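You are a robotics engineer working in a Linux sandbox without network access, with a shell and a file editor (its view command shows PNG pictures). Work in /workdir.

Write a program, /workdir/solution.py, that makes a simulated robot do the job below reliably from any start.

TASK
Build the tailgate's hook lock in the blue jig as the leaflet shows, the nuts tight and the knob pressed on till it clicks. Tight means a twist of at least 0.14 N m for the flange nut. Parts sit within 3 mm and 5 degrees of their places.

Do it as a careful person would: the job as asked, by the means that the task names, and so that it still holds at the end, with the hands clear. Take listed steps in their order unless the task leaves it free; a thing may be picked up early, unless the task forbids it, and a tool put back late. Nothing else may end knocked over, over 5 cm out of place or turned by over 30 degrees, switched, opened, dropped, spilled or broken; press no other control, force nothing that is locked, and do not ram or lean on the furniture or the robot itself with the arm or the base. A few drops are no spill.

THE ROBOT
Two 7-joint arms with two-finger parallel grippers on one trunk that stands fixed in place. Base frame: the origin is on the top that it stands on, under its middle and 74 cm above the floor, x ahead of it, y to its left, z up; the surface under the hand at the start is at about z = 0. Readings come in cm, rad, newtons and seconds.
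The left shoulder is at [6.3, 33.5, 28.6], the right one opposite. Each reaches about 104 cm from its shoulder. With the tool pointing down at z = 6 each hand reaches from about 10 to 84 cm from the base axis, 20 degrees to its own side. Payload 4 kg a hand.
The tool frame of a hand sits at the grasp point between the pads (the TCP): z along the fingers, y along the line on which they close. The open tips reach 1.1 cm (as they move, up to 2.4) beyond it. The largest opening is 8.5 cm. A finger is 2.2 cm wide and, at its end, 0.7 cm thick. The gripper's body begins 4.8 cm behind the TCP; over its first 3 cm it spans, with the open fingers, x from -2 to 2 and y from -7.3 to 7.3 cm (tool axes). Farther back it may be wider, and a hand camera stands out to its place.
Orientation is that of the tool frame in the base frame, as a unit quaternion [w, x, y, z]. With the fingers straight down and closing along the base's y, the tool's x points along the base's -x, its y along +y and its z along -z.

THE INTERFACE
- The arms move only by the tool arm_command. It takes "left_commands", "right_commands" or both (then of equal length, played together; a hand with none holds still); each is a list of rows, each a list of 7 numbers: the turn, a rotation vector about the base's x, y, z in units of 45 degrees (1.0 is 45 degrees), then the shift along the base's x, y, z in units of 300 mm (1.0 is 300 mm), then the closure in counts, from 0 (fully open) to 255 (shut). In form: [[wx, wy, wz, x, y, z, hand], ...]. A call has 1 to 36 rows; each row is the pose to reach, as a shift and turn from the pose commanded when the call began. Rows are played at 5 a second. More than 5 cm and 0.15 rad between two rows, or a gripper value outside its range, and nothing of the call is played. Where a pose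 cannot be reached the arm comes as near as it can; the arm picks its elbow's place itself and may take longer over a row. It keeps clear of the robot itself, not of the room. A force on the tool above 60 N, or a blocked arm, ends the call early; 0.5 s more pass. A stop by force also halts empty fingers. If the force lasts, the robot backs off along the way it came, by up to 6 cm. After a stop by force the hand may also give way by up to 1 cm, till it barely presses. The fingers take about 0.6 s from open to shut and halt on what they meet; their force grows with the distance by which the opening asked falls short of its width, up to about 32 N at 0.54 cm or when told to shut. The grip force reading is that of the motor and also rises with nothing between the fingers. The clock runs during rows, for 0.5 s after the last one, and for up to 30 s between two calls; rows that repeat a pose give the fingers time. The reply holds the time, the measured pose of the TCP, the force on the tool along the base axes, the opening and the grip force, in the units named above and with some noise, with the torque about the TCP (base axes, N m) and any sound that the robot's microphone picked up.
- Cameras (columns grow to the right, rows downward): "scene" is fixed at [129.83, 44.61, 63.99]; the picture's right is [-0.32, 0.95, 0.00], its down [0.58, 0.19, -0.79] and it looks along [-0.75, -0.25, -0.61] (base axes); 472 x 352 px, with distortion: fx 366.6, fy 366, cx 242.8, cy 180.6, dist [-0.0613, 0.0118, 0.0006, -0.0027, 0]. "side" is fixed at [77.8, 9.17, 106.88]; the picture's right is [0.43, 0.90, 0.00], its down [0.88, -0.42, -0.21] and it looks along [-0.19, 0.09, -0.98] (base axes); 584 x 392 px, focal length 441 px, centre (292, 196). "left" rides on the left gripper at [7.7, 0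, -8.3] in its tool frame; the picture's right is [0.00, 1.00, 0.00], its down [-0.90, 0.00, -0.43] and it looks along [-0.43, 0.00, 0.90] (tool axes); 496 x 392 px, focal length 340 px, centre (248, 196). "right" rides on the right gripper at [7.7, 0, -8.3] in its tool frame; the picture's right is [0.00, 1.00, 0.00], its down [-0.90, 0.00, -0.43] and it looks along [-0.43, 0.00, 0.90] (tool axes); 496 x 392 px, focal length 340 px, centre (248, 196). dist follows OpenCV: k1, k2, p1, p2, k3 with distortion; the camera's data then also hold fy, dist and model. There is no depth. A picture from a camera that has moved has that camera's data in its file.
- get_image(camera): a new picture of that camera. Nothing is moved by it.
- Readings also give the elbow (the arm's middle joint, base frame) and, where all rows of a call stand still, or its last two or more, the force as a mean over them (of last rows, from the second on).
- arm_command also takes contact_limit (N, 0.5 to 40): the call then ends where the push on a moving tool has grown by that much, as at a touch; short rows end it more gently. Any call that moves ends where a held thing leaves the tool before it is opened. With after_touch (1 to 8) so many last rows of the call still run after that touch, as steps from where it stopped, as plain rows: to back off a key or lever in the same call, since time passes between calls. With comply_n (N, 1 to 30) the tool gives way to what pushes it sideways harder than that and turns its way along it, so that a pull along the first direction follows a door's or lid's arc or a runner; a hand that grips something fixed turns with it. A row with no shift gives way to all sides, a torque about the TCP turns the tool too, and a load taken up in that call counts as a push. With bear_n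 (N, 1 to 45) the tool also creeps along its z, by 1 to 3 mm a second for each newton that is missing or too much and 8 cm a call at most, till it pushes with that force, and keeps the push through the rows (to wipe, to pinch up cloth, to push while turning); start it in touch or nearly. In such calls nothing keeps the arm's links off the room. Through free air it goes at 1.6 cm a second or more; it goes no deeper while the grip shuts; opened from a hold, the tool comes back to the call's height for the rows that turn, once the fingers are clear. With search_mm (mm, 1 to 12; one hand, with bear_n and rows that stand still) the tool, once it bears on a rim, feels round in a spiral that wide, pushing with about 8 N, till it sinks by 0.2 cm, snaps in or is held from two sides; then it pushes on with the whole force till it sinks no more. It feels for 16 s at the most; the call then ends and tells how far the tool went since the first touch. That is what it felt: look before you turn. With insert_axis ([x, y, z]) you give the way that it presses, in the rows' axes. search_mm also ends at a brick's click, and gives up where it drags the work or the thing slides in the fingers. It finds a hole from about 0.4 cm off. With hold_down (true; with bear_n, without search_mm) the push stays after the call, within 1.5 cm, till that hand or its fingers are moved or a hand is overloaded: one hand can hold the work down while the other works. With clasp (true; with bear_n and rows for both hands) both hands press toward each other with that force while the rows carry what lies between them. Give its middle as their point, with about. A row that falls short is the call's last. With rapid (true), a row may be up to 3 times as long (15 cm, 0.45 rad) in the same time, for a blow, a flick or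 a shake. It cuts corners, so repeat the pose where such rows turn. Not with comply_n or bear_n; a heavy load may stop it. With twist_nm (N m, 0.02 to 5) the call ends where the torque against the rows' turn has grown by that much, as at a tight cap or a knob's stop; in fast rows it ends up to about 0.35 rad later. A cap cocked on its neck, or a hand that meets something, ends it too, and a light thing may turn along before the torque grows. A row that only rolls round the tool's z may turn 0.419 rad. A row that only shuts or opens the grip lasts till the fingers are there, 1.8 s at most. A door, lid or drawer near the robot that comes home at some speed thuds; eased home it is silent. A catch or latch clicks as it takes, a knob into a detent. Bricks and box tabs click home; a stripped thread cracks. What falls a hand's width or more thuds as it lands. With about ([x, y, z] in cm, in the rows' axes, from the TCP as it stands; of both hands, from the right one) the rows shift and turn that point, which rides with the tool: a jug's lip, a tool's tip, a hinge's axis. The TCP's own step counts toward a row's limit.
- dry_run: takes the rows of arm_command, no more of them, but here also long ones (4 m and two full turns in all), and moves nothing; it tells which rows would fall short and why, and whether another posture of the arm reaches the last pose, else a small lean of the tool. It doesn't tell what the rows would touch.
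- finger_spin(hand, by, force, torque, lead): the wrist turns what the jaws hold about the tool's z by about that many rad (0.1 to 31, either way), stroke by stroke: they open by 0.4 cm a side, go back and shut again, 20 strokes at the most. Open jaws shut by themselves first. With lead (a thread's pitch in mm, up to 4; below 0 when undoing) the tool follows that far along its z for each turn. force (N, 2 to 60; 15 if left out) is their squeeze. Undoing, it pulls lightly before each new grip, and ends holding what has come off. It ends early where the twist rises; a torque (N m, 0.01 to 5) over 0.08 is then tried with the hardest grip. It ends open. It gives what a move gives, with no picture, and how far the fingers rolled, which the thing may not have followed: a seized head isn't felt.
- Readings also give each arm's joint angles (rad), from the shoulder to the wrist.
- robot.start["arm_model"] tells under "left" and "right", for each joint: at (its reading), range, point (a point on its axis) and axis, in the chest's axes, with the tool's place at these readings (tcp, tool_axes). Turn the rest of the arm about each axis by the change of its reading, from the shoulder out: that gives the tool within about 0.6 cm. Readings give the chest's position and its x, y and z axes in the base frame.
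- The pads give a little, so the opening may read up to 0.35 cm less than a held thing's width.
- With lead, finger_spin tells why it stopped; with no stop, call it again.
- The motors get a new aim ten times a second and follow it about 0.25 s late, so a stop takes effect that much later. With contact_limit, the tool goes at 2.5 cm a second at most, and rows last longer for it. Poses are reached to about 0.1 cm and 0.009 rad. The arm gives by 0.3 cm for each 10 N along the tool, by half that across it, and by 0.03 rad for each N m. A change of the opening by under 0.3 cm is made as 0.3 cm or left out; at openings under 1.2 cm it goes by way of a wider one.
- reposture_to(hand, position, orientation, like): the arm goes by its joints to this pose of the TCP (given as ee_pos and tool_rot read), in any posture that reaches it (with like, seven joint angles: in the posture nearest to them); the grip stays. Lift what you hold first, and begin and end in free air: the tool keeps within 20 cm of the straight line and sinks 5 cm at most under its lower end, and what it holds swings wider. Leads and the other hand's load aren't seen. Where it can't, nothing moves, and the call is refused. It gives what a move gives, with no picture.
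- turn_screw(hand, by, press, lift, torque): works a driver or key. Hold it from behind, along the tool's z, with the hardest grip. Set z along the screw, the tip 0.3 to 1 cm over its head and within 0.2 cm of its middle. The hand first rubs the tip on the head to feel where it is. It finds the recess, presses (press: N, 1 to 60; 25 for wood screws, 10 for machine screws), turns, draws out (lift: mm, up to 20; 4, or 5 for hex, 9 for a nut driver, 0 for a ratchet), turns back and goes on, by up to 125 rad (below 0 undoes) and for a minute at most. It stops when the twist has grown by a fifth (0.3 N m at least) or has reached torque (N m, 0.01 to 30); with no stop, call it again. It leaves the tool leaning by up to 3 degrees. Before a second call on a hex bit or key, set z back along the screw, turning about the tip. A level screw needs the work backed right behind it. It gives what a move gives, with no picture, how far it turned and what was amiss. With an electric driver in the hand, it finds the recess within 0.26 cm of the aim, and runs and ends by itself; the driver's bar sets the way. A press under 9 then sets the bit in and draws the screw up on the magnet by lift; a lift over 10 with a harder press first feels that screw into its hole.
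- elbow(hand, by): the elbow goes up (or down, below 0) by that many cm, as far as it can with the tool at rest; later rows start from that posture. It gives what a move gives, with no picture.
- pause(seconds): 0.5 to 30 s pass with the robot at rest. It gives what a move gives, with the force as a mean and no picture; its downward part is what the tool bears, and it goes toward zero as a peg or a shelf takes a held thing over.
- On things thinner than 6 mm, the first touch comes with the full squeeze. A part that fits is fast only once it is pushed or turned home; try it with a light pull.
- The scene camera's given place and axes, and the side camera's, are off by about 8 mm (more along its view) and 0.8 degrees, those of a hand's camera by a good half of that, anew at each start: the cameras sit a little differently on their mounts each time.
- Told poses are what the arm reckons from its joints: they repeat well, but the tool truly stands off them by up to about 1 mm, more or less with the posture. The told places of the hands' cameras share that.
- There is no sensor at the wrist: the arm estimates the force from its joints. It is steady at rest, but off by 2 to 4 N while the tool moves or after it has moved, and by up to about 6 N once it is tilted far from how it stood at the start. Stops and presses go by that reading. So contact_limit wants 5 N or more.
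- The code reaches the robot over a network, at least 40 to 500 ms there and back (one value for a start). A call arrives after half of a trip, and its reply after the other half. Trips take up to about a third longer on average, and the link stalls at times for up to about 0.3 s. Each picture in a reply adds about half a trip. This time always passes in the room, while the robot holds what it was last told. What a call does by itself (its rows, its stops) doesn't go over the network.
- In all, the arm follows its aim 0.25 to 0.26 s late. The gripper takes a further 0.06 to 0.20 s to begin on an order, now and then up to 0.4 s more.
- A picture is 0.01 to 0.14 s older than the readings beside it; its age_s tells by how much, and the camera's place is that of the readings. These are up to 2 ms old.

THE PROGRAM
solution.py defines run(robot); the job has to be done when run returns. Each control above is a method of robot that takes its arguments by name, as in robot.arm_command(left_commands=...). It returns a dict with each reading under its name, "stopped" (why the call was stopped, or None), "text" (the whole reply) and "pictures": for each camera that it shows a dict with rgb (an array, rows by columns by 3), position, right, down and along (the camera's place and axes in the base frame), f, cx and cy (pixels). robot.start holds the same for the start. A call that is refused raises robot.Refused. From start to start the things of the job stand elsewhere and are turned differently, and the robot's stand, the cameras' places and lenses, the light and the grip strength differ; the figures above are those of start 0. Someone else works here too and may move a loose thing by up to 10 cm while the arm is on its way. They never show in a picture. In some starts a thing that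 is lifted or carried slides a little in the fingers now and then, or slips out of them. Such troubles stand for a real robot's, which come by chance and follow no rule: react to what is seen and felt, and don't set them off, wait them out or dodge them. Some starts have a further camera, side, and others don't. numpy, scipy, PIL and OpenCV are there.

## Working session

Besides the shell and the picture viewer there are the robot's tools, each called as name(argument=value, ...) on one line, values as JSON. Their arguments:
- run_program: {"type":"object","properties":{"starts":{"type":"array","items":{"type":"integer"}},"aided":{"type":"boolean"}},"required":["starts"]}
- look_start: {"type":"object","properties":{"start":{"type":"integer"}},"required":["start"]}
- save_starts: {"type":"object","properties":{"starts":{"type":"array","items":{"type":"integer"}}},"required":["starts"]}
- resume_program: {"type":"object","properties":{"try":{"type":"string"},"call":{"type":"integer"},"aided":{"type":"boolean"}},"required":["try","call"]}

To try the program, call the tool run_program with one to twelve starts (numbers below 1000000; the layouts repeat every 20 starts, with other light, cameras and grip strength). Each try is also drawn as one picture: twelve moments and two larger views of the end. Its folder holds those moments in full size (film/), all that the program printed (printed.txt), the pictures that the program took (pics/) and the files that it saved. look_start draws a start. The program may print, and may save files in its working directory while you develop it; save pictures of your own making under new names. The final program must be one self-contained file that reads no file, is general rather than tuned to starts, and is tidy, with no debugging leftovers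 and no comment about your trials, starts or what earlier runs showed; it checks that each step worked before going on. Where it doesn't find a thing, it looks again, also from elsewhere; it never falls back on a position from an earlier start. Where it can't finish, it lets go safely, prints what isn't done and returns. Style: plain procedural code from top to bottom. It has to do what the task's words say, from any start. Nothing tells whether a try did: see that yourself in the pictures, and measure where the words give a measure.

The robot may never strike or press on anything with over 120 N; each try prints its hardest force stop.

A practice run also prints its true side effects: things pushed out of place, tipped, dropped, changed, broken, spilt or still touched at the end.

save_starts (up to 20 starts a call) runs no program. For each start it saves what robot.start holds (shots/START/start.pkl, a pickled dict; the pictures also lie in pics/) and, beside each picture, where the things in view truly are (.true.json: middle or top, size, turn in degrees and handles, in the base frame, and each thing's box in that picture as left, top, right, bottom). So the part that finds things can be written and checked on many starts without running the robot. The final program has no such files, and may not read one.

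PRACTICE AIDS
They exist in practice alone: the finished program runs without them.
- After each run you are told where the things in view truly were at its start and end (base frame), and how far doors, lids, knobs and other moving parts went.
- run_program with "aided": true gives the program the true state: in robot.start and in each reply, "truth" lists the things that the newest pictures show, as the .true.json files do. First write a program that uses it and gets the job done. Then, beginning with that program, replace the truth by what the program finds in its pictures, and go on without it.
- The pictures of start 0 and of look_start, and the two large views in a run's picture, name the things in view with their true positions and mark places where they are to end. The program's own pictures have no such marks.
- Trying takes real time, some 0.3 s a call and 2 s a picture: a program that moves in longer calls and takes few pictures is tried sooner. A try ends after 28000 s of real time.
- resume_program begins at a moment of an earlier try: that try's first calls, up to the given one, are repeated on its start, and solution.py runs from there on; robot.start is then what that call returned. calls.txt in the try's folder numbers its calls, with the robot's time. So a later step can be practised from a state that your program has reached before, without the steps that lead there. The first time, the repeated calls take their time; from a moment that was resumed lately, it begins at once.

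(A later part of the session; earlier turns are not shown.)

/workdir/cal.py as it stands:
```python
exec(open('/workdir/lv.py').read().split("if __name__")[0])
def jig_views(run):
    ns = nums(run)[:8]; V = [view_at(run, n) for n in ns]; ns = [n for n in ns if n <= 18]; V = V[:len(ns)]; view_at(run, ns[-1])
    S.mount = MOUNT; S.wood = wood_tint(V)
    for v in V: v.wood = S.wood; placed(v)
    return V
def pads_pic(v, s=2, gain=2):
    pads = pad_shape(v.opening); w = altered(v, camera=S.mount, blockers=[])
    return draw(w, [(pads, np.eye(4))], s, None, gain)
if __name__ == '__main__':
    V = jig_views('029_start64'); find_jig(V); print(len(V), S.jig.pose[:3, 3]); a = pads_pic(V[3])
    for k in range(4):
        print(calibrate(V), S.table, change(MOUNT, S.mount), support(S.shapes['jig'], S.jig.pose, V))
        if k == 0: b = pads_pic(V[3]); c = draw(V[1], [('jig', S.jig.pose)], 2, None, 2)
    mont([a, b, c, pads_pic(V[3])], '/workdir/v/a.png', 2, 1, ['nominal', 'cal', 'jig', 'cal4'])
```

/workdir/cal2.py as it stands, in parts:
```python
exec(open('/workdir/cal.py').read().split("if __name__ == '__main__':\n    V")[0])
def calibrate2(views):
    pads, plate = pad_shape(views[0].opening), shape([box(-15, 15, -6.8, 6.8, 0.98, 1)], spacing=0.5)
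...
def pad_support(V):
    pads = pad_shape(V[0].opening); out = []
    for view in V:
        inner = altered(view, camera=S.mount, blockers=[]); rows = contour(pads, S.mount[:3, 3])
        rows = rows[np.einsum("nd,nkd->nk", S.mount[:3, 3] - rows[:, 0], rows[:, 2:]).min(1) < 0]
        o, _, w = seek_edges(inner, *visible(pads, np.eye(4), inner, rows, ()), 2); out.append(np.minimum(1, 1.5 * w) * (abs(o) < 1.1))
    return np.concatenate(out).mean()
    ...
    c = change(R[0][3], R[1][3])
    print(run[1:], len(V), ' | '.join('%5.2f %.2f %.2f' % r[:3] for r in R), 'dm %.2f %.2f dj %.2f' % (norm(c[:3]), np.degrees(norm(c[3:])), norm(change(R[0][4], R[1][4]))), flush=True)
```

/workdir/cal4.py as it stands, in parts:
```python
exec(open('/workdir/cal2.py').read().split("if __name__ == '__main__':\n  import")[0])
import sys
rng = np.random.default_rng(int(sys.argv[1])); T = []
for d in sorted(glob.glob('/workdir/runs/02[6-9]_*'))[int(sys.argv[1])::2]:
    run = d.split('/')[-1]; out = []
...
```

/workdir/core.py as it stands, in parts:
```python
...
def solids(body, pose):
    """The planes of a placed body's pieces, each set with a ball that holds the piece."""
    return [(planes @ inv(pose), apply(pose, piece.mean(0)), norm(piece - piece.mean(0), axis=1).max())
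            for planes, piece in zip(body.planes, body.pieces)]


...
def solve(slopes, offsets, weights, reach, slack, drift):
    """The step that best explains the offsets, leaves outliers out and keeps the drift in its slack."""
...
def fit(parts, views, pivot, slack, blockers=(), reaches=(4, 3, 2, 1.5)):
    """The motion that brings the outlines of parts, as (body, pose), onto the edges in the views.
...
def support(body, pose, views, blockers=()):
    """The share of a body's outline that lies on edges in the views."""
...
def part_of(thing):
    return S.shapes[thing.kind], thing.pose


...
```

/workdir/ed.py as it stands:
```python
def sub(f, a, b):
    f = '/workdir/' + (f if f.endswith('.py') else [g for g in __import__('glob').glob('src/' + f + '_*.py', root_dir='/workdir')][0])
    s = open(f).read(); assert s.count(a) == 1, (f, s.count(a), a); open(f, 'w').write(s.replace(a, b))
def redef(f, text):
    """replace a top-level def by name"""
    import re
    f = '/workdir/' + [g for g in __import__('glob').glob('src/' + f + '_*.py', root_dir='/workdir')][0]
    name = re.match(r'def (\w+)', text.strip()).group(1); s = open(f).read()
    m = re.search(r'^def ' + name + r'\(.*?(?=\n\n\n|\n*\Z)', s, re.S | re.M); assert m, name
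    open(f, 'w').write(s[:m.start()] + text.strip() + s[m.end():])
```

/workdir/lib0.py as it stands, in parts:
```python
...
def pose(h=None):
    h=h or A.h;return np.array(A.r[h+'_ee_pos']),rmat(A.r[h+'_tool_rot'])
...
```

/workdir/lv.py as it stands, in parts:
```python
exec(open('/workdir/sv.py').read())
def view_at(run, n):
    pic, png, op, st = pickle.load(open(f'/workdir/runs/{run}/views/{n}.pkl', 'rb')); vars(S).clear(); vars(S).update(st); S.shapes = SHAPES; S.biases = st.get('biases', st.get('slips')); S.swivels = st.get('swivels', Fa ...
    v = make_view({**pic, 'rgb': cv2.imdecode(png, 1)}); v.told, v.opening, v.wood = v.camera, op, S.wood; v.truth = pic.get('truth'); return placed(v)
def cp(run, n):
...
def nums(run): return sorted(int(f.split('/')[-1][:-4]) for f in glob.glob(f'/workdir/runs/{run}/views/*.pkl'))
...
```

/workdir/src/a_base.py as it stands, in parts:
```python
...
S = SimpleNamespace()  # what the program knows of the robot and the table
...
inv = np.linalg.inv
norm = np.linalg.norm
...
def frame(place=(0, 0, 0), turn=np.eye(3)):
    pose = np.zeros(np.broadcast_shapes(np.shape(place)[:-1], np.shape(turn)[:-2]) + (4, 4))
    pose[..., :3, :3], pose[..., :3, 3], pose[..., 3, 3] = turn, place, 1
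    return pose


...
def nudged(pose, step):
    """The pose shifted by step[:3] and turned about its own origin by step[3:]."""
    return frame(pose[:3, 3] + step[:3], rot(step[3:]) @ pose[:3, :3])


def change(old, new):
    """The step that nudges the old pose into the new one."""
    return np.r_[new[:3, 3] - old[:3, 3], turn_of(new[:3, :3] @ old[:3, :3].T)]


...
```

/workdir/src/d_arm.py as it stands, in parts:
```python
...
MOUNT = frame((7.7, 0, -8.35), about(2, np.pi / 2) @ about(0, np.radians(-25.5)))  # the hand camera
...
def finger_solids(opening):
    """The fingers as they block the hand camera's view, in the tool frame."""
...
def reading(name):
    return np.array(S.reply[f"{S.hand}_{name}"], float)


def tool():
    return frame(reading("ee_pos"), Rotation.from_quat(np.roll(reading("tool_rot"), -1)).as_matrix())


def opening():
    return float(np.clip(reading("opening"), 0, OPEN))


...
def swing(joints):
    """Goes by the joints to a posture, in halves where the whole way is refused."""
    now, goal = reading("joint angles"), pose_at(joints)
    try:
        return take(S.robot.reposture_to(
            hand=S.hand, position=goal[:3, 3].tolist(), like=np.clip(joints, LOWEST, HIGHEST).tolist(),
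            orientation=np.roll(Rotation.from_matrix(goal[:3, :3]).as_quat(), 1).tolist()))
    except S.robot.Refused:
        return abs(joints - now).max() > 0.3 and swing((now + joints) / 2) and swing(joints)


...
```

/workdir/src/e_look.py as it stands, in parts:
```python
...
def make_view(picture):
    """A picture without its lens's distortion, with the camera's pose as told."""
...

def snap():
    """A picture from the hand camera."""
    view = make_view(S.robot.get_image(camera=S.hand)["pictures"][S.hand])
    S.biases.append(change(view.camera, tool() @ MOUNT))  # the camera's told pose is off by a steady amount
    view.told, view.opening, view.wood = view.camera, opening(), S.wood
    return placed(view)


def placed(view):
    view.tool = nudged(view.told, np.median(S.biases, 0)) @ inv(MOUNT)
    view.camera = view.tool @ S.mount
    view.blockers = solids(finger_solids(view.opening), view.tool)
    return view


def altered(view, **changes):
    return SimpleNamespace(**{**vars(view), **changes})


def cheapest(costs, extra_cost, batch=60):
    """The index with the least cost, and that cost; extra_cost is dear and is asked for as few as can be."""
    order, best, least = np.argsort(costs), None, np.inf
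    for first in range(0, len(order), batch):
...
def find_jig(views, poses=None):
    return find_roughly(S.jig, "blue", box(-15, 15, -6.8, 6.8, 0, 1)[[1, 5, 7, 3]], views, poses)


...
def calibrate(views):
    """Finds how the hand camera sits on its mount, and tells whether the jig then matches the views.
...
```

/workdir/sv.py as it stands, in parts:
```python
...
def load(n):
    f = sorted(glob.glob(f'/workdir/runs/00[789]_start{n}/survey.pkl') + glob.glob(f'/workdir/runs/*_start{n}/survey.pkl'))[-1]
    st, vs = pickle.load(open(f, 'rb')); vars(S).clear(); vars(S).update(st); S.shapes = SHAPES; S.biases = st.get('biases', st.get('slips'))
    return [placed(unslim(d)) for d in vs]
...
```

View /workdir/v/a.png

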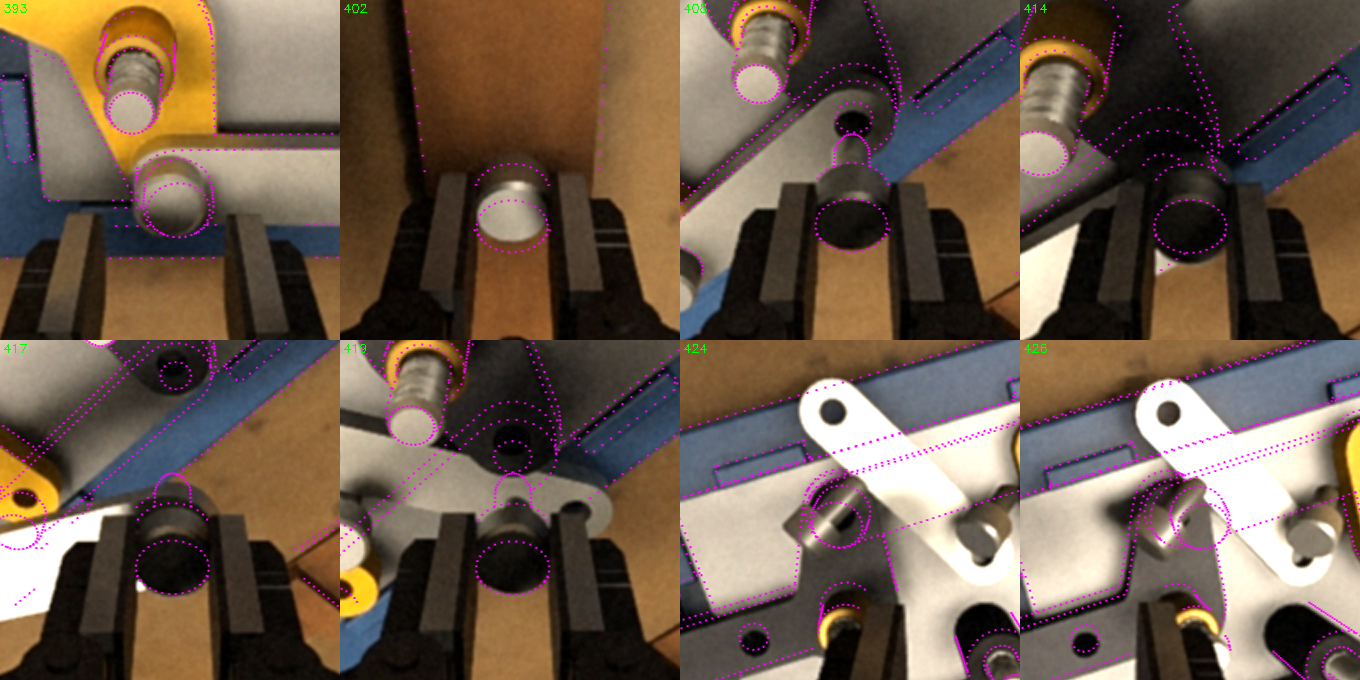

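```bash
cd /workdir && cat > cal5.py <<'EOF'
exec(open('/workdir/cal2.py').read().split("if __name__ == '__main__':\n  import")[0])
np.set_printoptions(precision=2)
for run in ('030_start64', '027_start43', '026_start47', '030_start58'):
    pic = pickle.load(open(f'/workdir/runs/{run}/views/{nums(run)[0]}.pkl', 'rb'))[0]
    print(run, {k: (np.round(v, 3) if not isinstance(v, str) else v) for k, v in pic.items() if k in ('f', 'fy', 'cx', 'cy', 'dist', 'model', 'age_s')})
    V = jig_views(run); find_jig(V); calibrate(V); print(' mount', change(MOUNT, S.mount), 'table', S.table, 'bias', np.median(S.biases, 0) * (1, 1, 1, 57, 57, 57), 'sd', np.std(S.biases, 0) * (1, 1, 1, 57, 57, 57))
    for v in V:
        m = fit([part_of(S.jig)], [v], S.jig.pose, (.5, .5, .5, 1e-5, 1e-5, .01)); c = change(S.jig.pose, m @ S.jig.pose)
        print('   d %.0f' % norm(v.camera[:3, 3] - S.jig.pose[:3, 3]), c[[0, 1, 2, 5]] * (1, 1, 1, 57), '%.2f %.2f' % (support(*part_of(S.jig), [v]), support(S.shapes['jig'], m @ S.jig.pose, [v])))
EOF
python cal5.py
```

```text
030_start64 {'f': np.float64(340.0), 'cx': np.float64(248.0), 'cy': np.float64(196.0), 'age_s': np.float64(0.027)}
 mount [ 0.43  0.1  -1.01  0.    0.    0.  ] table 0.014829477332211028 bias [-0.06 -0.02  0.3  -0.07  0.07 -0.05] sd [0.08 0.06 0.03 0.07 0.04 0.02]
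   d 27 [ 0.05  0.01 -0.05  0.12] 0.89 0.94
   d 29 [-0.01  0.07 -0.06  0.08] 0.92 0.95
   d 23 [ 0.   -0.06 -0.07  0.15] 0.91 0.96
   d 38 [ 0.02 -0.06 -0.19  0.18] 0.90 0.95
   d 22 [-0.15  0.01 -0.    0.12] 0.78 0.91
   d 22 [ 0.02  0.07 -0.13  0.2 ] 0.66 0.93
   d 32 [-0.03  0.08 -0.09  0.15] 0.75 0.94
   d 24 [ 0.01 -0.1  -0.07  0.07] 0.69 0.82
027_start43 {'f': np.float64(340.0), 'cx': np.float64(248.0), 'cy': np.float64(196.0), 'age_s': np.float64(0.03)}
 mount [-0.75 -0.14  0.48 -0.01 -0.01  0.  ] table -0.02479786037139891 bias [ 0.08 -0.14  0.05  0.02 -0.02 -0.14] sd [0.07 0.09 0.03 0.05 0.03 0.05]
   d 24 [ 0.   -0.06  0.03  0.12] 0.79 0.91
   d 31 [-0.01 -0.03  0.09  0.01] 0.85 0.87
   d 22 [ 0.04 -0.04  0.07  0.03] 0.72 0.96
   d 36 [-0.04  0.   -0.02  0.06] 0.96 0.96
   d 21 [0.06 0.02 0.05 0.1 ] 0.89 0.89
   d 21 [ 0.07  0.03  0.02 -0.02] 0.67 0.95
   d 30 [-0.    0.02 -0.02  0.09] 0.95 0.96
   d 21 [-0.09  0.01  0.06 -0.04] 0.90 0.94
026_start47 {'f': np.float64(340.0), 'cx': np.float64(248.0), 'cy': np.float64(196.0), 'age_s': np.float64(0.054)}
 mount [ 0.2   0.26 -0.16 -0.   -0.    0.  ] table -0.0961714310809282 bias [ 0.07  0.05  0.01  0.02  0.04 -0.04] sd [0.03 0.02 0.03 0.06 0.05 0.04]
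   d 26 [ 0.01 -0.03  0.02 -0.01] 0.94 0.95
   d 29 [-0.02  0.02 -0.02  0.  ] 0.93 0.93
   d 22 [-0.   -0.05  0.05  0.01] 0.72 0.93
   d 37 [-0.03 -0.   -0.04  0.02] 0.91 0.91
   d 22 [ 0.01 -0.01  0.03 -0.03] 0.87 0.87
   d 21 [0.02 0.02 0.   0.06] 0.94 0.95
   d 31 [ 0.    0.03 -0.01  0.03] 0.92 0.92
   d 23 [-0.01 -0.01 -0.02  0.  ] 0.87 0.86
030_start58 {'f': np.float64(340.0), 'cx': np.float64(248.0), 'cy': np.float64(196.0), 'age_s': np.float64(0.047)}
 mount [-0.5  -0.23  0.44 -0.   -0.   -0.  ] table -0.05945966461536394 bias [ 0.04  0.08 -0.   -0.03  0.03  0.01] sd [0.02 0.01 0.02 0.04 0.07 0.02]
   d 26 [ 0.    0.01  0.01 -0.03] 0.93 0.93
   d 28 [ 0.01  0.02 -0.06  0.05] 0.90 0.90
   d 21 [-0.05  0.01  0.01 -0.03] 0.84 0.93
   d 36 [ 0.05 -0.   -0.03  0.  ] 0.91 0.91
   d 21 [0.03 0.01 0.   0.  ] 0.88 0.85
   d 21 [ 0.01 -0.03  0.01 -0.05] 0.94 0.96
   d 30 [ 0.02 -0.    0.   -0.01] 0.91 0.91
   d 22 [-0.04  0.01  0.02 -0.06] 0.83 0.83
```

```bash
cd /workdir && cat > bias.py <<'EOF'
exec(open('/workdir/lv.py').read().split("if __name__")[0])
import sys
np.set_printoptions(precision=2)
def data(run):
    out = []
    for n in nums(run)[::2]:
        pic, png, op, st = pickle.load(open(f'/workdir/runs/{run}/views/{n}.pkl', 'rb')); vars(S).update(st)
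        out.append((frame(pic['position'], Rotation.from_matrix(np.c_[pic['right'], pic['down'], pic['along']]).as_matrix()), tool(), reading('joint angles')))
    return [np.array(x) for x in zip(*out)]
if __name__ == '__main__':
  for run in ('030_start64', '029_start64', '027_start43', '026_start47', '028_start40', '027_start46', '027_start51', '030_start58', '030_start61', '030_start62'):
    C, T, Q = data(run); B = np.array([change(c, t @ MOUNT) for c, t in zip(C, T)])
    A = np.concatenate([np.tile(np.eye(3), (len(T), 1, 1)), T[:, :3, :3]], 2).reshape(-1, 6); s = ''
    for y, k in ((B[:, :3], 1), (B[:, 3:], 57.3)):
        x = np.linalg.lstsq(A, y.ravel(), rcond=None)[0]; s += f' | base {x[:3] * k} tool {x[3:] * k} sd {k * (y - y.mean(0)).std():.3f}>{k * (y.ravel() - A @ x).std():.3f}'
    print(run[4:], s)
EOF
python bias.py
```

```text
start64  | base [-0.07 -0.01 -0.04] tool [ 0.14 -0.   -0.33] sd 0.106>0.023 | base [-0.05  0.05 -0.05] tool [ 0.   -0.01 -0.01] sd 0.056>0.055
start64  | base [-0.06 -0.01 -0.01] tool [ 0.14 -0.   -0.31] sd 0.084>0.027 | base [-0.05  0.04 -0.01] tool [-0.01 -0.02  0.02] sd 0.056>0.055
start43  | base [ 0.11 -0.09 -0.02] tool [-0.09  0.   -0.09] sd 0.059>0.025 | base [ 0.01 -0.03 -0.17] tool [ 0.   -0.01 -0.04] sd 0.054>0.053
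start47  | base [ 0.07  0.06 -0.04] tool [ 0.01  0.   -0.04] sd 0.029>0.026 | base [ 0.01 -0.01 -0.06] tool [-0.   -0.01  0.01] sd 0.061>0.060
start40  | base [-0.06 -0.04 -0.02] tool [ 0.01  0.   -0.04] sd 0.023>0.022 | base [-0.    0.06  0.01] tool [-0.   -0.01  0.05] sd 0.054>0.053
start46  | base [ 0.07  0.02 -0.02] tool [ 0.01  0.   -0.04] sd 0.028>0.026 | base [-0.06  0.01 -0.01] tool [ 0.01 -0.01 -0.01] sd 0.058>0.057
start51  | base [ 0.01 -0.07 -0.02] tool [ 0.02 -0.   -0.04] sd 0.030>0.027 | base [0.05 0.12 0.06] tool [-0.   -0.    0.01] sd 0.059>0.059
start58  | base [ 0.04  0.09 -0.05] tool [ 0.01 -0.   -0.06] sd 0.031>0.028 | base [-0.03  0.04  0.04] tool [-0.   -0.02  0.01] sd 0.062>0.062
start61  | base [ 0.15 -0.11 -0.04] tool [ 0.01  0.   -0.06] sd 0.030>0.028 | base [0.04 0.01 0.03] tool [ 0.01 -0.01  0.  ] sd 0.065>0.065
start62  | base [-0.01 -0.09 -0.03] tool [ 0.01 -0.   -0.04] sd 0.023>0.020 | base [ 0.01 -0.02  0.12] tool [-0.   -0.02  0.02] sd 0.050>0.049
```

```bash
cd /workdir && cat > /tmp/e4.py <<'EOF'
exec(open('/workdir/ed.py').read())
redef('e', '''def snap():
    """A picture from the hand camera."""
    view = make_view(S.robot.get_image(camera=S.hand)["pictures"][S.hand])
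    view.told, view.opening, view.wood = view.camera @ inv(MOUNT), opening(), S.wood
    S.biases.append((view.told[:3, :3], change(view.told, tool())))
    return placed(view)
''')
redef('e', '''def placed(view):
    """Gives a view the tool's and the camera's pose.

    The camera's told pose tells the tool's more steadily than the readings do, but is off from them by a shift in the
    base's axes, another in the tool's, and a turn. All pictures so far tell how much these are.
    """
    turns, steps = (np.array(column) for column in zip(*S.biases))
    slopes = np.concatenate([0 * turns + np.eye(3), turns], 2).reshape(-1, 6)
    shifts = solve(slopes / 0.06, steps[:, :3].ravel() / 0.06, 1, 6, np.full(6, 0.3), 0)
    view.tool = nudged(view.told, np.r_[shifts[:3] + view.told[:3, :3] @ shifts[3:], np.median(steps[:, 3:], 0)])
    view.camera = view.tool @ S.mount
    view.blockers = solids(finger_solids(view.opening), view.tool)
    return view
''')
EOF
python /tmp/e4.py && python build.py && python - <<'EOF'
s=open('/workdir/lv.py').read()
s=s.replace("""    v = make_view({**pic, 'rgb': cv2.imdecode(png, 1)}); v.told, v.opening, v.wood = v.camera, op, S.wood;""","""    if not isinstance(S.biases[0], tuple): S.biases = new_biases(run, n)
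    v = make_view({**pic, 'rgb': cv2.imdecode(png, 1)}); v.told, v.opening, v.wood = v.camera @ inv(MOUNT), op, S.wood;""")
s=s.replace("def view_at(","""NB = {}
def new_biases(run, n):
    for k in nums(run):
        if k <= n and (run, k) not in NB:
            pic, _, _, st = pickle.load(open(f'/workdir/runs/{run}/views/{k}.pkl', 'rb')); r, h = st['reply'], st['hand']
            T = frame(r[h + '_ee_pos'], Rotation.from_quat(np.roll(r[h + '_tool_rot'], -1)).as_matrix())
            t = frame(pic['position'], Rotation.from_matrix(np.c_[pic['right'], pic['down'], pic['along']]).as_matrix()) @ inv(MOUNT); NB[run, k] = (t[:3, :3], change(t, T))
    return [NB[run, k] for k in nums(run) if k <= n]
def view_at(""",1)
open('/workdir/lv.py','w').write(s)
EOF
cat > cal6.py <<'EOF'
exec(open('/workdir/cal2.py').read().split("if __name__ == '__main__':\n  import")[0])
import sys
np.set_printoptions(precision=2); T = []
for d in sorted(glob.glob('/workdir/runs/02[6-9]_*') + glob.glob('/workdir/runs/030_*'))[int(sys.argv[1])::2]:
    run = d.split('/')[-1]
    V = jig_views(run); find_jig(V); calibrate(V); js = support(*part_of(S.jig), V); T.append((S.table, js, pad_support(V)))
    if js < 0.89 or run[-2:] in ('64', '43'): print(run, 'mount', change(MOUNT, S.mount)[:3], np.array(T[-1]), flush=True)
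print(np.mean(T, 0), np.std(T, 0), np.min(T, 0), np.max(T, 0))
EOF
(python cal6.py 0 > /tmp/a0 & python cal6.py 1 > /tmp/a1; wait); cat /tmp/a0 /tmp/a1
```

```text
undefined set() long [] lines 1967
027_start43 mount [-0.78 -0.14  0.44] [-0.02  0.92  1.  ]
027_start56 mount [-0.31  0.21  0.63] [-0.07  0.88  0.99]
029_start64 mount [ 0.45  0.09 -0.98] [-0.06  0.88  0.99]
029_start76 mount [-0.03 -0.05 -0.44] [-0.07  0.88  0.99]
030_start64 mount [ 0.45  0.09 -0.98] [-0.04  0.88  1.  ]
[-0.05  0.91  0.99] [0.03 0.02 0.  ] [-0.11  0.88  0.99] [0.05 0.95 1.  ]
028_start40 mount [ 0.16 -0.29  0.24] [-0.06  0.89  0.99]
[-0.06  0.92  0.99] [0.03 0.02 0.  ] [-0.15  0.89  0.99] [-0.01  0.95  1.  ]
```

```bash
cd /workdir; ls; wc -l src/*; cat src/i_build.py
```

```text
D.pkl
bias.py
build.py
cal.pkl
cal.py
cal0.py
cal2.pkl
cal2.py
cal3.py
cal4.py
cal5.py
cal6.py
core.py
dev.py
e.py
ed.py
geo.py
jig.pkl
lg.sh
lib0.py
lv.py
mont.py
nt.sh
o1.txt
o2.txt
pics
resume.txt
runs
shapes_dev.py
shots
sm.py
sm.sh
solution.py
src
src_021
src_022
src_024
src_026
src_027
src_029
start0
sv.py
t.py
t10.py
t2.py
t3.py
t4.py
t5.py
t6.py
t7.py
t8.py
t9.py
tints.pkl
tune.py
v
vis0.py
x_exp.py
x_run.py
x_survey.py
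  180 src/a_base.py
   74 src/b_parts.py
  126 src/c_see.py
  289 src/d_arm.py
  266 src/e_look.py
  289 src/f_find.py
  221 src/g_grasp.py
  249 src/h_handle.py
  218 src/i_build.py
   74 src/r_run.py
 1986 total


# ---------------------------------------------------------------- The leaflet's steps

# Each part, the step whose part it goes on, its place there, and the heights over that place at which it threads on.
STEPS = [
    ("back plate", None, NEST[:3, 3], (0.5,)),
    ("buffer", 0, (*STUDS[2], 0.25), (5.2, 3.3)),
    ("bush", 0, (*STUDS[0], 0.25), (5.2, 3.3)),
    ("bush", 0, (*STUDS[1], 0.25), (5.2, 3.3)),
    ("washer", 2, (0, 0, 0), (5.2, 3.3)),
    ("washer", 3, (0, 0, 0), (5.2, 3.3)),
    ("lever", 3, (0, 0, 0.4), (4.8, 2.9)),
    ("hook", 2, (0, 0, 0.4), (4.8, 2.9, 1.8)),
    ("link bar", 0, (0, TAILS[0][1], 1.65), (0,)),
    ("link pin", 8, (-3.4, 0, -0.9), (1.7, 0.9)),
    ("link pin", 8, (3.4, 0, -0.9), (1.7, 0.9)),
    ("collar", 2, (0, 0, 1.4), (3.8, 1.9)),
    ("collar", 3, (0, 0, 1.4), (3.8, 1.9)),
    ("cover plate", 0, (0, 0, 3.55), (1.9,)),
    ("nut", 0, (*STUDS[0], 3.8), (1.7,)),
    ("nut", 0, (*STUDS[1], 3.8), (1.7,)),
    ("nut", 0, (*STUDS[2], 3.8), (1.7,)),
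    ("safety pin", 13, (*PIN_HOLE, -3.55), (3.8, 1.65, 0.25)),
    ("knob", 6, (8, 0, 1), (1.8,)),
]

# How far over their places some parts are let go, spun or pressed.
SHORT = {"washer": 0.3, "nut": 0.95, "knob": 0.5}
PITCH, TIGHT = 0.15, 0.25  # of the nuts' thread, and their twist in N m
NUT_GRIP = 2.75  # the TCP's height over a nut's foot


def goal_of(number):
    """Where a step's part is to go, from how the parts under it sit."""
    kind, base, place, _ = STEPS[number]
    yaw = yaw_of(S.jig.pose if base is None or kind in ("hook", "lever") else S.built[0].pose)
    spot = apply(S.jig.pose if base is None else S.built[base].pose, place)
    if kind == "link bar":
        ends = np.array([apply(S.built[7].pose, (0.8, -3.2, 1)), apply(S.built[6].pose, (-0.8, -3.2, 1))])
        spot, yaw = ends.mean(0), np.arctan2(*(ends[1] - ends[0])[1::-1])
    return flat(*spot, yaw)


def find_lock(views):
    """Fits the jig and all that is built to the views, and then the lock alone, which has some play in the jig."""
    if S.held is not None:
        load = S.shapes[S.held.kind]
        views = [altered(view, blockers=view.blockers + solids(load, view.tool @ S.grip)) for view in views]
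    for things, slack in (([S.jig, *S.built], (0.1, 0.1, 0.03, 1e-4, 1e-4, 0.002)),
                          (S.built, (0.05, 0.05, 1e-4, 1e-4, 1e-4, 0.005))):
        if things:
            motion = fit([part_of(thing) for thing in things], views, S.jig.pose, slack, obstacles(*things))
            note("lock", change(S.jig.pose, motion @ S.jig.pose))
            for thing in things:
                thing.pose = motion @ thing.pose


def settle(thing, views):
    """Measures how a part has come to sit in the lock; gives how well it then matches the views."""
    body, blockers, pivot = S.shapes[thing.kind], obstacles(thing), flat(*thing.pose[:3, 3], yaw_of(thing.pose))
    starts = [thing.pose @ flat(0, 0, 0, k * np.pi / 15) for k in range(5 if thing.kind == "nut" else 1)]
    fits = [fit([(body, start)], views, pivot, (0.05, 0.05, 0.002, 1e-4, 1e-4, 0.02), blockers) @ start
            for start in starts]
    matches = [support(body, pose, views, blockers) for pose in fits]
    note("settle", thing.kind, max(matches), change(thing.pose, fits[np.argmax(matches)]))
    thing.pose = fits[np.argmax(matches)]
    return max(matches)


def sits_home(thing):
    """Looks whether a part that was just let go is in its place; where that is in doubt, from two more sides."""
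    views, place = [snap()], thing.pose
    find_lock(views)
    if settle(thing, views) > 0.7:
        return True
    thing.pose = place
    for _ in range(2):
        views += look_at(middle_of(thing), 22, unlike=views, subject=thing, slant=0.45)
    return settle(thing, views) > (0.4 if thing.kind in ("nut", "knob") else 0.55)


def line_up(number, plan):
    """Brings the held part just over its place, and measures both; gives its goal, or None."""
    lift, views = STEPS[number][3][0] + 0.8, []
    for height in (lift + 4, lift):
        if not travel(raised(goal_of(number) @ plan.spin, height) @ inv(S.grip)):
            return None
        views.append(snap())
        if not check_grip(views[-1]):
            return None
        find_lock(views)
    goal = goal_of(number) @ plan.spin
    askew = norm(change(inv(plan.hold), S.grip)[3:]) > 0.1
    seated = raised(goal, SHORT.get(S.held.kind, 0)) @ inv(S.grip)
    if askew and np.isinf(crowding(seated[None], S.width, obstacles())[0]):
        return None
    return goal if glide(raised(goal, lift) @ inv(S.grip)) else None


def run_down_nut(goal):
    """Spins the held nut from the start of its thread till it is tight; tells whether it went all the way."""
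    thing, S.held, rolled = S.held, None, 0
    start = frame((*tool()[:2, 3], goal[2, 3] + SHORT["nut"] + NUT_GRIP), tool()[:3, :3])
    for _ in range(6):
        level = start[2, 3] - min(rolled * PITCH / (2 * np.pi), SHORT["nut"])
        if tool()[2, 3] > level + 0.25:
            set_fingers(ajar(S.width))
            glide(frame((*start[:2, 3], level), tool()[:3, :3]), 0.1, contact_limit=6)
        try:
            take(S.robot.finger_spin(hand=S.hand, by=25, lead=10 * PITCH, torque=TIGHT))
        except S.robot.Refused:
            set_fingers(ajar(S.width))
            break
        S.closure = counts(opening())
        rolled += float(S.reply["text"].split("fingers rolled:")[1].split()[0])
        if S.reply["stopped"]:
            break
    note("rolled", rolled, S.reply["stopped"])
    tight = "torque asked" in (S.reply["stopped"] or "") and rolled * PITCH / (2 * np.pi) > SHORT["nut"] - 0.35
    thing.pose = goal
    glide(over(thing, tool(), 1.2), 1.5)
    return tight


def press_on_knob():
    """Presses the held knob on, harder each time, till it clicks; tells whether it did."""
    for force in (14, 20, 26, 32):
        if not S.clicked:
            play(np.zeros((6, 6)), bear_n=force, insert_axis=[0, 0, -1])
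            note("pressed", force, tool()[2, 3], S.clicked)
    for _ in range(4):
        if reading("ft_force")[2] > 4:
            glide(raised(tool(), 0.04 * reading("ft_force")[2]), 0.15)
    return S.clicked


def build_in(number, plan):
    """Takes the held part to its place and fits it there; tells whether it went home."""
    thing, short = S.held, SHORT.get(S.held.kind, 0)
    for spiral in (2, 3, 4):
        goal = line_up(number, plan)
        if goal is None:
            return False
        above, S.clicked = tool(), False
        aside = 0.07 * min(thing.tries, 1) * about(2, 2.4 * thing.tries)[0]  # a new try aims a little elsewhere
        thing.tries += 1
        lower(frame(aside + short * UP) @ goal, list(np.subtract(STEPS[number][3], short)), spiral)
        check_grip(snap())
        note("seat", change(raised(goal, short), tool() @ S.grip), reading("ft_force"))
        if height_over(goal) < short + 0.3 and (thing.kind != "knob" or press_on_knob()):
            break
        low = tool()
        if not glide(above, 0.3, contact_limit=weight_of(thing) + 9) and tool()[2, 3] < above[2, 3] - 0.7:
            glide(low, 0.3, contact_limit=10)  # it sticks, and must not lift the lock
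            if height_over(goal) < 0.25:
                break
            let_go()
            forget(thing)
            return False
    else:
        return False
    if thing.kind == "nut":
        done = run_down_nut(goal)
    else:
        let_go()
        thing.pose, done = goal, True
    if not (done and sits_home(thing)):
        forget(thing)
        return False
    return True


def is_home(thing, goal):
    """Whether a part is within 3 mm and 5 degrees of its place."""
    askew = KINDS[thing.kind][2] in (1, 2) and abs(thing.pose[:2, 0] @ goal[:2, 1]) > 0.08
    return norm(thing.pose[:3, 3] - goal[:3, 3]) < 0.28 and thing.pose[2, 2] > 0.998 and not askew


def bother(thing):
    """How much trouble a loose part promises; one that lies on the jig has to go first."""
    away = abs(norm((thing.pose[:3, 3] - shoulder())[:2]) - 48) / 50
    return len(thing.failed) + (thing.match < 0.8) + away - 3 * (overlap(thing, S.jig) > 0.3)


def try_step(number):
    """Makes one try at a step; gives the part if it is then built in."""
    kind, goal = STEPS[number][0], goal_of(number)
    thing = min(loose(kind), key=bother)
    if kind not in ("nut", "knob") and is_home(thing, goal):
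        return thing
    goal = raised(goal, 0.3 * (kind == "washer"))
    plan = pick(thing, goal)
    if plan is not None and plan.final and build_in(number, plan):
        return thing
    if S.held is not None and not set_down(goal):
        put_down_here()
    return None


def do_step(number):
    """Tries a step till its part is built in, and looks for parts that go astray; tells whether that worked."""
    kind, S.lost_holds = STEPS[number][0], []
    for _ in range(12):
        search_lost()
        if not loose(kind) and not search_table(kind):
            return False
        try:
            thing = try_step(number)
        except Slipped:
            note("SLIPPED", S.held.kind, (tool() @ S.grip)[:3, 3])
            after_slip()
            continue
        if thing is not None:
            thing.built = True
            S.built.append(thing)
            return True
    return False
```

```bash
cd /workdir; cat src/r_run.py; cat src/h_handle.py
```

```text
# ---------------------------------------------------------------- The job

def find_work():
    """Finds the jig and the leaflet in the fixed cameras, failing that in all; tells whether both were seen."""
    pictures = {name: picture for name, picture in S.robot.start["pictures"].items() if name in ("scene", "side")}
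    for _ in range(3):
        views = plain_views(pictures)
        seen = find_jig(views, pose_grid(np.arange(25, 80), np.arange(-30, 31), np.arange(24) * np.pi / 24))
        S.side = 1 if S.jig.pose[1, 3] > 0 else -1
        facings = np.pi * (S.side > 0) + np.linspace(-0.5, 0.5, 21)
        if find_leaflet(views, pose_grid(np.arange(30, 75), np.arange(-22, 23), facings)) and seen:
            return True
        pictures = {name: S.robot.get_image(camera=name)["pictures"][name] for name in S.robot.start["pictures"]}
    return False


def survey():
    """Measures the jig and finds the parts with the hand camera; tells whether the jig could be measured."""
    for _ in range(3):
        S.mount, views = MOUNT, view_jig()
        if len(views) > 3:
            S.wood = wood_tint(views)
            for view in views:
                view.wood = S.wood
            if find_jig(views) and calibrate(views):
                break
    else:
        return False
    views += view_table()
    find_leaflet(views)
    take_stock(views, *table_side())
    note("missing", missing())
    for kind in missing():
        if not search(kind, views, *table_side()):
            search_table(kind)
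    note("missing", missing())
    return True


def out_of_place():
    """Looks at the lock from three sides; gives the parts that should show in their places there and do not."""
    views = view_round(S.jig.pose[:3, 3] + 3 * UP, 28, 3)
    find_lock(views)
    return [thing.kind for number, thing in enumerate(S.built) if shown_share(thing, views, obstacles(thing)) > 0.3
            and not (settle(thing, views) > 0.35 and is_home(thing, goal_of(number)))]


def build_lock():
    """Does the job and draws the hand back; gives what is amiss at the end, apart from the parts not built in."""
    if not find_work():
        return ["The jig or the leaflet was not found."]
    S.own, S.home = own_solids(), frame((42, 24 * S.side, 24), attitude(0, 0))
    if not rest_other_arm():
        return ["The idle arm did not get out of the way."]
    if survey():
        for number in range(len(STEPS)):
            if not do_step(number):
                break
    faults = [f"The {kind} is not seen in its place." for kind in out_of_place()] if S.built else []
    return faults if travel(S.home) else faults + ["The hand did not get back to its resting place."]


def run(robot):
    vars(S).clear()
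    vars(S).update(robot=robot, reply=robot.start, shapes=make_shapes(), table=0.0, wood=None, mount=MOUNT, biases=[],
                   things=[], built=[], lost=[], shunned=[], held=None, doubt=0.0, swivels=False, closure=0,
                   clicked=False)
    S.jig, S.leaflet = new_thing("jig", np.eye(4)), new_thing("leaflet", np.eye(4))
    faults = build_lock()
    if len(S.built) < len(STEPS):
        faults.append("Not built in: " + ", ".join(step[0] for step in STEPS[len(S.built):]))
    print("\n".join(faults) or "The lock is built.")


# ---------------------------------------------------------------- Picking up and putting down

def note(*words):
    pass


def can_stand_at(poses, gap=1.0):
    return (joints_for(poses)[1] > 0.05) & (free_room(poses) > gap)


def close_views(thing, grasp):
    """Two pictures of a thing from either side, with the hand held as for the grasp."""
    middle, views = middle_of(thing), []
    back = 6 + 0.7 * max(0, norm(apply(inv(grasp) @ thing.pose, S.shapes[thing.kind].corners), axis=1).max() - 4)
    blockers = obstacles(thing)
    nearer = np.sign(apply(inv(grasp), tool()[:3, 3])[1]) or 1
    for side in (nearer, -nearer):
        poses = np.array([raised(grasp @ frame((x, side * y, -back - more)), up) for y in (3.5, 2, 0.5)
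                          for more, up in ((0, 0), (0, 2), (3, 0), (-3, 3), (3, 3)) for x in (0, -2.5, 2.5)])
        poses = [pose for pose in poses[can_stand_at(poses)]
                 if not hidden(middle[None], (pose @ S.mount)[:3, 3], blockers)[0]]
        if poses and travel(poses[0]):
            views.append(snap())
        else:
            views += look_at(middle, back + 14, grasp, views, thing)
    return views


def review(views, middle, target):
    """Brings the known things round a point up to date: some may have been moved."""
    for thing in loose():
        showing = views_of(middle_of(thing), views)
        if norm(middle_of(thing) - middle) < 14 and (len(showing) > 1 or (showing and thing is target)):
            match = refit(thing, showing, obstacles(thing), 0.1 if len(showing) > 1 else 0.01)
            note("review", thing.kind, match, thing.pose[:3, 3], thing is target)
            if match < 0.5:
                forget(thing)
    take_stock(views, middle, (18, 18) if S.lost else (12, 12))


def is_known(thing):
    return any(thing is other for other in S.things)


def check_grip(view, fresh=False):
    """Measures how the held part sits in the fingers, and tells whether it could.

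    One picture hardly tells a small part's height from its place along the pads. So the height is trusted while
    the grip is fresh, and later the place is, since a part slides downward.
    """
    body, pose, blockers = S.shapes[S.held.kind], view.tool @ S.grip, obstacles()
    closing = view.tool[:3, 1]
    level = unit(np.cross(closing, UP))
    pivot = frame(apply(view.tool, (0, 0, tip_at(view.opening) - 0.7)), np.c_[level, closing, np.cross(level, closing)])
    long = np.ptp(body.corners, axis=0).max() > 5
    slack = ((0.05, 0.05, 0.05, 0.02, 0.02, 0.02) if long else
             (0.1, 0.05, 0.006, 0.001, 0.003, 0.001) if fresh else (0.012, 0.03, 0.2, 0.001, 0.003, 0.001))
    guesses = [(0, 0, slide, 0.05 * slide) for slide in ((0,) if fresh else (0, 0.3, 0.6, 0.9, 1.2, 1.5))]
    guesses += [(tilt, spin, slide, 0.08 if long else 0.3) for spin in sorted(np.arange(-7, 8) * 0.17, key=abs)
                for slide in (0, 0.4, 1) for tilt in (0, -0.1, 0.1, -0.2, 0.2, -0.35, 0.35, -0.5, 0.5)
                if (S.swivels if spin else tilt)]
    match, best = 0, pose
    for tilt, spin, slide, doubt in guesses:
        if match + doubt < 0.85:
            start = raised(pivot @ frame(turn=about(1, tilt) @ about(2, spin)) @ inv(pivot) @ pose, -slide)
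            wide = np.maximum(slack, (0.1, 0, 0.1, 0, 0.05, 0.05 * S.swivels)) if tilt or spin else slack
            start = fit([(body, start)], [view], pivot, wide, blockers, (8, 5, 3, 2, 1.5)) @ start
            score = support(body, start, [view], blockers) - doubt
            if score > match:
                match, best = score, start
    note("grip", S.held.kind, match, change(inv(pivot) @ pose, inv(pivot) @ best), view.opening)
    measured = match > (0.55 if long else 0.35)
    S.grip, S.doubt = (inv(view.tool) @ best, 0.0) if measured else (S.grip, 1.5 * long * (not fresh))
    return measured


def over(thing, pose, gap):
    """A tool pose raised till the finger tips are a gap over a thing, or have left it well behind."""
    top = apply(thing.pose, S.shapes[thing.kind].corners)[:, 2].max()
    return raised(pose, np.clip(top + gap - lowest(pose[None], hand_balls(opening())[:50])[0], 1.5, 5))


def let_go():
    """Opens the fingers, and draws them up and off the part."""
    thing, S.held = S.held, None
    thing.pose = tool() @ S.grip
    set_fingers(ajar(S.width))
    glide(over(thing, tool(), 1.2), 1.5)


def draw_in(distance):
    """Slides the held part over the table towards the middle of the arm's reach, by the freest way."""
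    start = tool()
    inward = unit((S.home[:3, 3] - start[:3, 3]) * (1, 1, 0))
    ends = [frame(about(2, aside) @ inward * distance / np.cos(aside)) @ start
            for aside in (0, -0.3, 0.3, -0.6, 0.6, -0.9, 0.9)]
    gaps = [clearance(np.linspace(start, end, 6)[1:], moving_balls(), obstacles(), 0.7).min() for end in ends]
    return glide(ends[np.argmax(gaps)], 0.5, contact_limit=15)


def lift_off():
    """Lifts the held part clear, and tells whether it came. A load too heavy for the stretched arm is drawn nearer."""
    weight = weight_of(S.held)
    for _ in range(6):
        start = tool()
        if shoulder_load(start, weight) < 33.1:
            height = next((up for up in (4, 5, 6, 7) if free_room(raised(start, up)[None])[0] > 0.5), 4)
            glide(raised(start, height), 0.5, contact_limit=weight + 9)
            if tool()[2, 3] > start[2, 3] + 2.5:
                return True
            too_heavy = shoulder_load(start, weight) > 31 or "blocked" in (S.reply["stopped"] or "")
            glide(start, 0.4, contact_limit=10)
            if not too_heavy:
                return False
        draw_in(2)
    return False


def close_on(thing, plan):
    """Brings the open fingers down on a thing and shuts them; tells whether they hold it."""
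    grasp = thing.pose @ plan.grasp
    above = over(thing, grasp, 0.8)
    if not travel(above):
        return False
    if support(*part_of(thing), [snap()], obstacles(thing)) < 0.3:  # it is no longer there
        note("still", 0)
        return False
    if glide(grasp, 0.4, contact_limit=9) and norm(change(tool(), grasp)[:3]) < 0.25:
        S.grip = inv(tool()) @ grasp @ inv(plan.hold)
        S.grip[1, 3] = inv(plan.hold)[1, 3]
        set_fingers(0)
        if still_spans(plan.width) and opening() < plan.width + 0.3:
            return True
        set_fingers(ajar(plan.gape))
    glide(above, 1.5)
    return False


def pick(thing, goal):
    """Picks a thing up and gives the plan by which it is held; None where that fails."""
    plan, before = choose_grasp(thing, goal), thing.pose
    if plan is None:
        review(view_round(middle_of(thing), 22, 2), middle_of(thing), thing)
    else:
        set_fingers(ajar(plan.gape))
        review(close_views(thing, thing.pose @ plan.grasp), middle_of(thing), thing)
    if not is_known(thing):
        return None
    step, itself = change(before, thing.pose), solids(*part_of(thing))
    if (plan is None or norm(step[:3]) > 0.5 or norm(step[3:]) > 0.15
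            or np.isinf(crowding((thing.pose @ plan.grasp)[None], plan.gape, obstacles(thing), itself)[0])):
        plan = choose_grasp(thing, goal)
    thing.failed.append(np.zeros((4, 4)) if plan is None else thing.pose @ plan.grasp)
    if plan is None:
        if len(thing.failed) > 2:
            forget(thing)
        return None
    set_fingers(ajar(plan.gape))
    note("plan", thing.kind, plan.cost, plan.final, (thing.pose @ plan.grasp)[:3, 3], np.degrees(np.arcsin((thing.pose @ plan.hold)[2, 0])))
    if not close_on(thing, plan):
        return None
    S.held, S.width, S.swivels = thing, plan.width, plan.swivels
    check_grip(snap(), True)
    if plan.weak and len(thing.failed) < 4:
        for _ in range(3):
            draw_in(2)
        let_go()
    elif not lift_off():
        let_go()
    elif not check_grip(snap()):
        put_down_here()
    return None if S.held is None else plan


def height_over(goal):
    return (tool() @ S.grip)[2, 3] - goal[2, 3]


def lower(goal, tight=(), spiral=2):
    """Lowers the held part to its goal, slowly at the tight heights, and feels for the way where it sticks."""
    for _ in range(len(tight) + 2):
        heights, down = [], height_over(goal)
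        while down > -0.05:
            down = max(-0.05, down - (0.08 if any(-0.3 < down - level < 0.5 for level in (*tight, 0)) else 0.3))
            heights.append(down)
        for first in range(0, len(heights), 36):
            steps = [change(S.aim, raised(goal, down) @ inv(S.grip)) for down in heights[first:first + 36]]
            if not play(steps, contact_limit=6):
                break
        stuck = height_over(goal)
        if stuck < 0.2 or not tight:
            return
        note("stuck", stuck)
        play(np.zeros((2, 6)), bear_n=9, search_mm=spiral, insert_axis=[0, 0, -1])
        long = S.held.kind in HEAVY  # the push may tip such a part in the fingers, and it jams unless it is levelled
        for view in [snap()] * 2 if long else []:
            check_grip(view)
        if not 0.2 < height_over(goal) < stuck - 0.25:
            return
        goal = frame((*(tool() @ S.grip)[:2, 3], goal[2, 3]), goal[:3, :3])
        if long:
            glide(raised(goal, height_over(goal)) @ inv(S.grip), 0.1)


def set_down(goal):
    """Puts the held part on a free spot of the table, handy for its goal; tells whether it could."""
    for _ in range(6):
        place = spare_place(rest_for_grip(), goal)
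        if place is None:
            return False
        if travel(raised(place, 3 + 2 * S.doubt) @ inv(S.grip)):
            measured = check_grip(snap())
            if measured:
                glide(raised(place, 2.5) @ inv(S.grip))
            lower(place)
            note("down", height_over(place), place[:3, 3])
            if height_over(place) < 0.45 or not measured:
                S.held.failed = []
                let_go()
                return True
            glide(raised(tool(), 3))
        S.shunned.append(place[:3, 3])
    return False


def sink():
    """Lowers the hand till it or its load touches something."""
    drop = lowest(tool()[None], hand_balls(opening()))[0] - S.table - 0.2
    glide(raised(tool(), -drop), 0.3, contact_limit=6)


def put_down_here():
    """Lowers the held part till it touches something, and lets it go."""
    sink()
    let_go()


def after_slip():
    """Frees the hand, whose fingers may have shut on a stud or on another bit of the part, and gives the part up."""
    thing, S.held = S.held, None
    if opening() > 0.15:
        sink()
    thing.pose = tool() @ S.grip
    forget(thing)
    S.lost_holds.append(inv(S.grip))
    set_fingers(ajar(S.width))
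    glide(raised(tool(), max(0, S.table + 14 - tool()[2, 3])))
```

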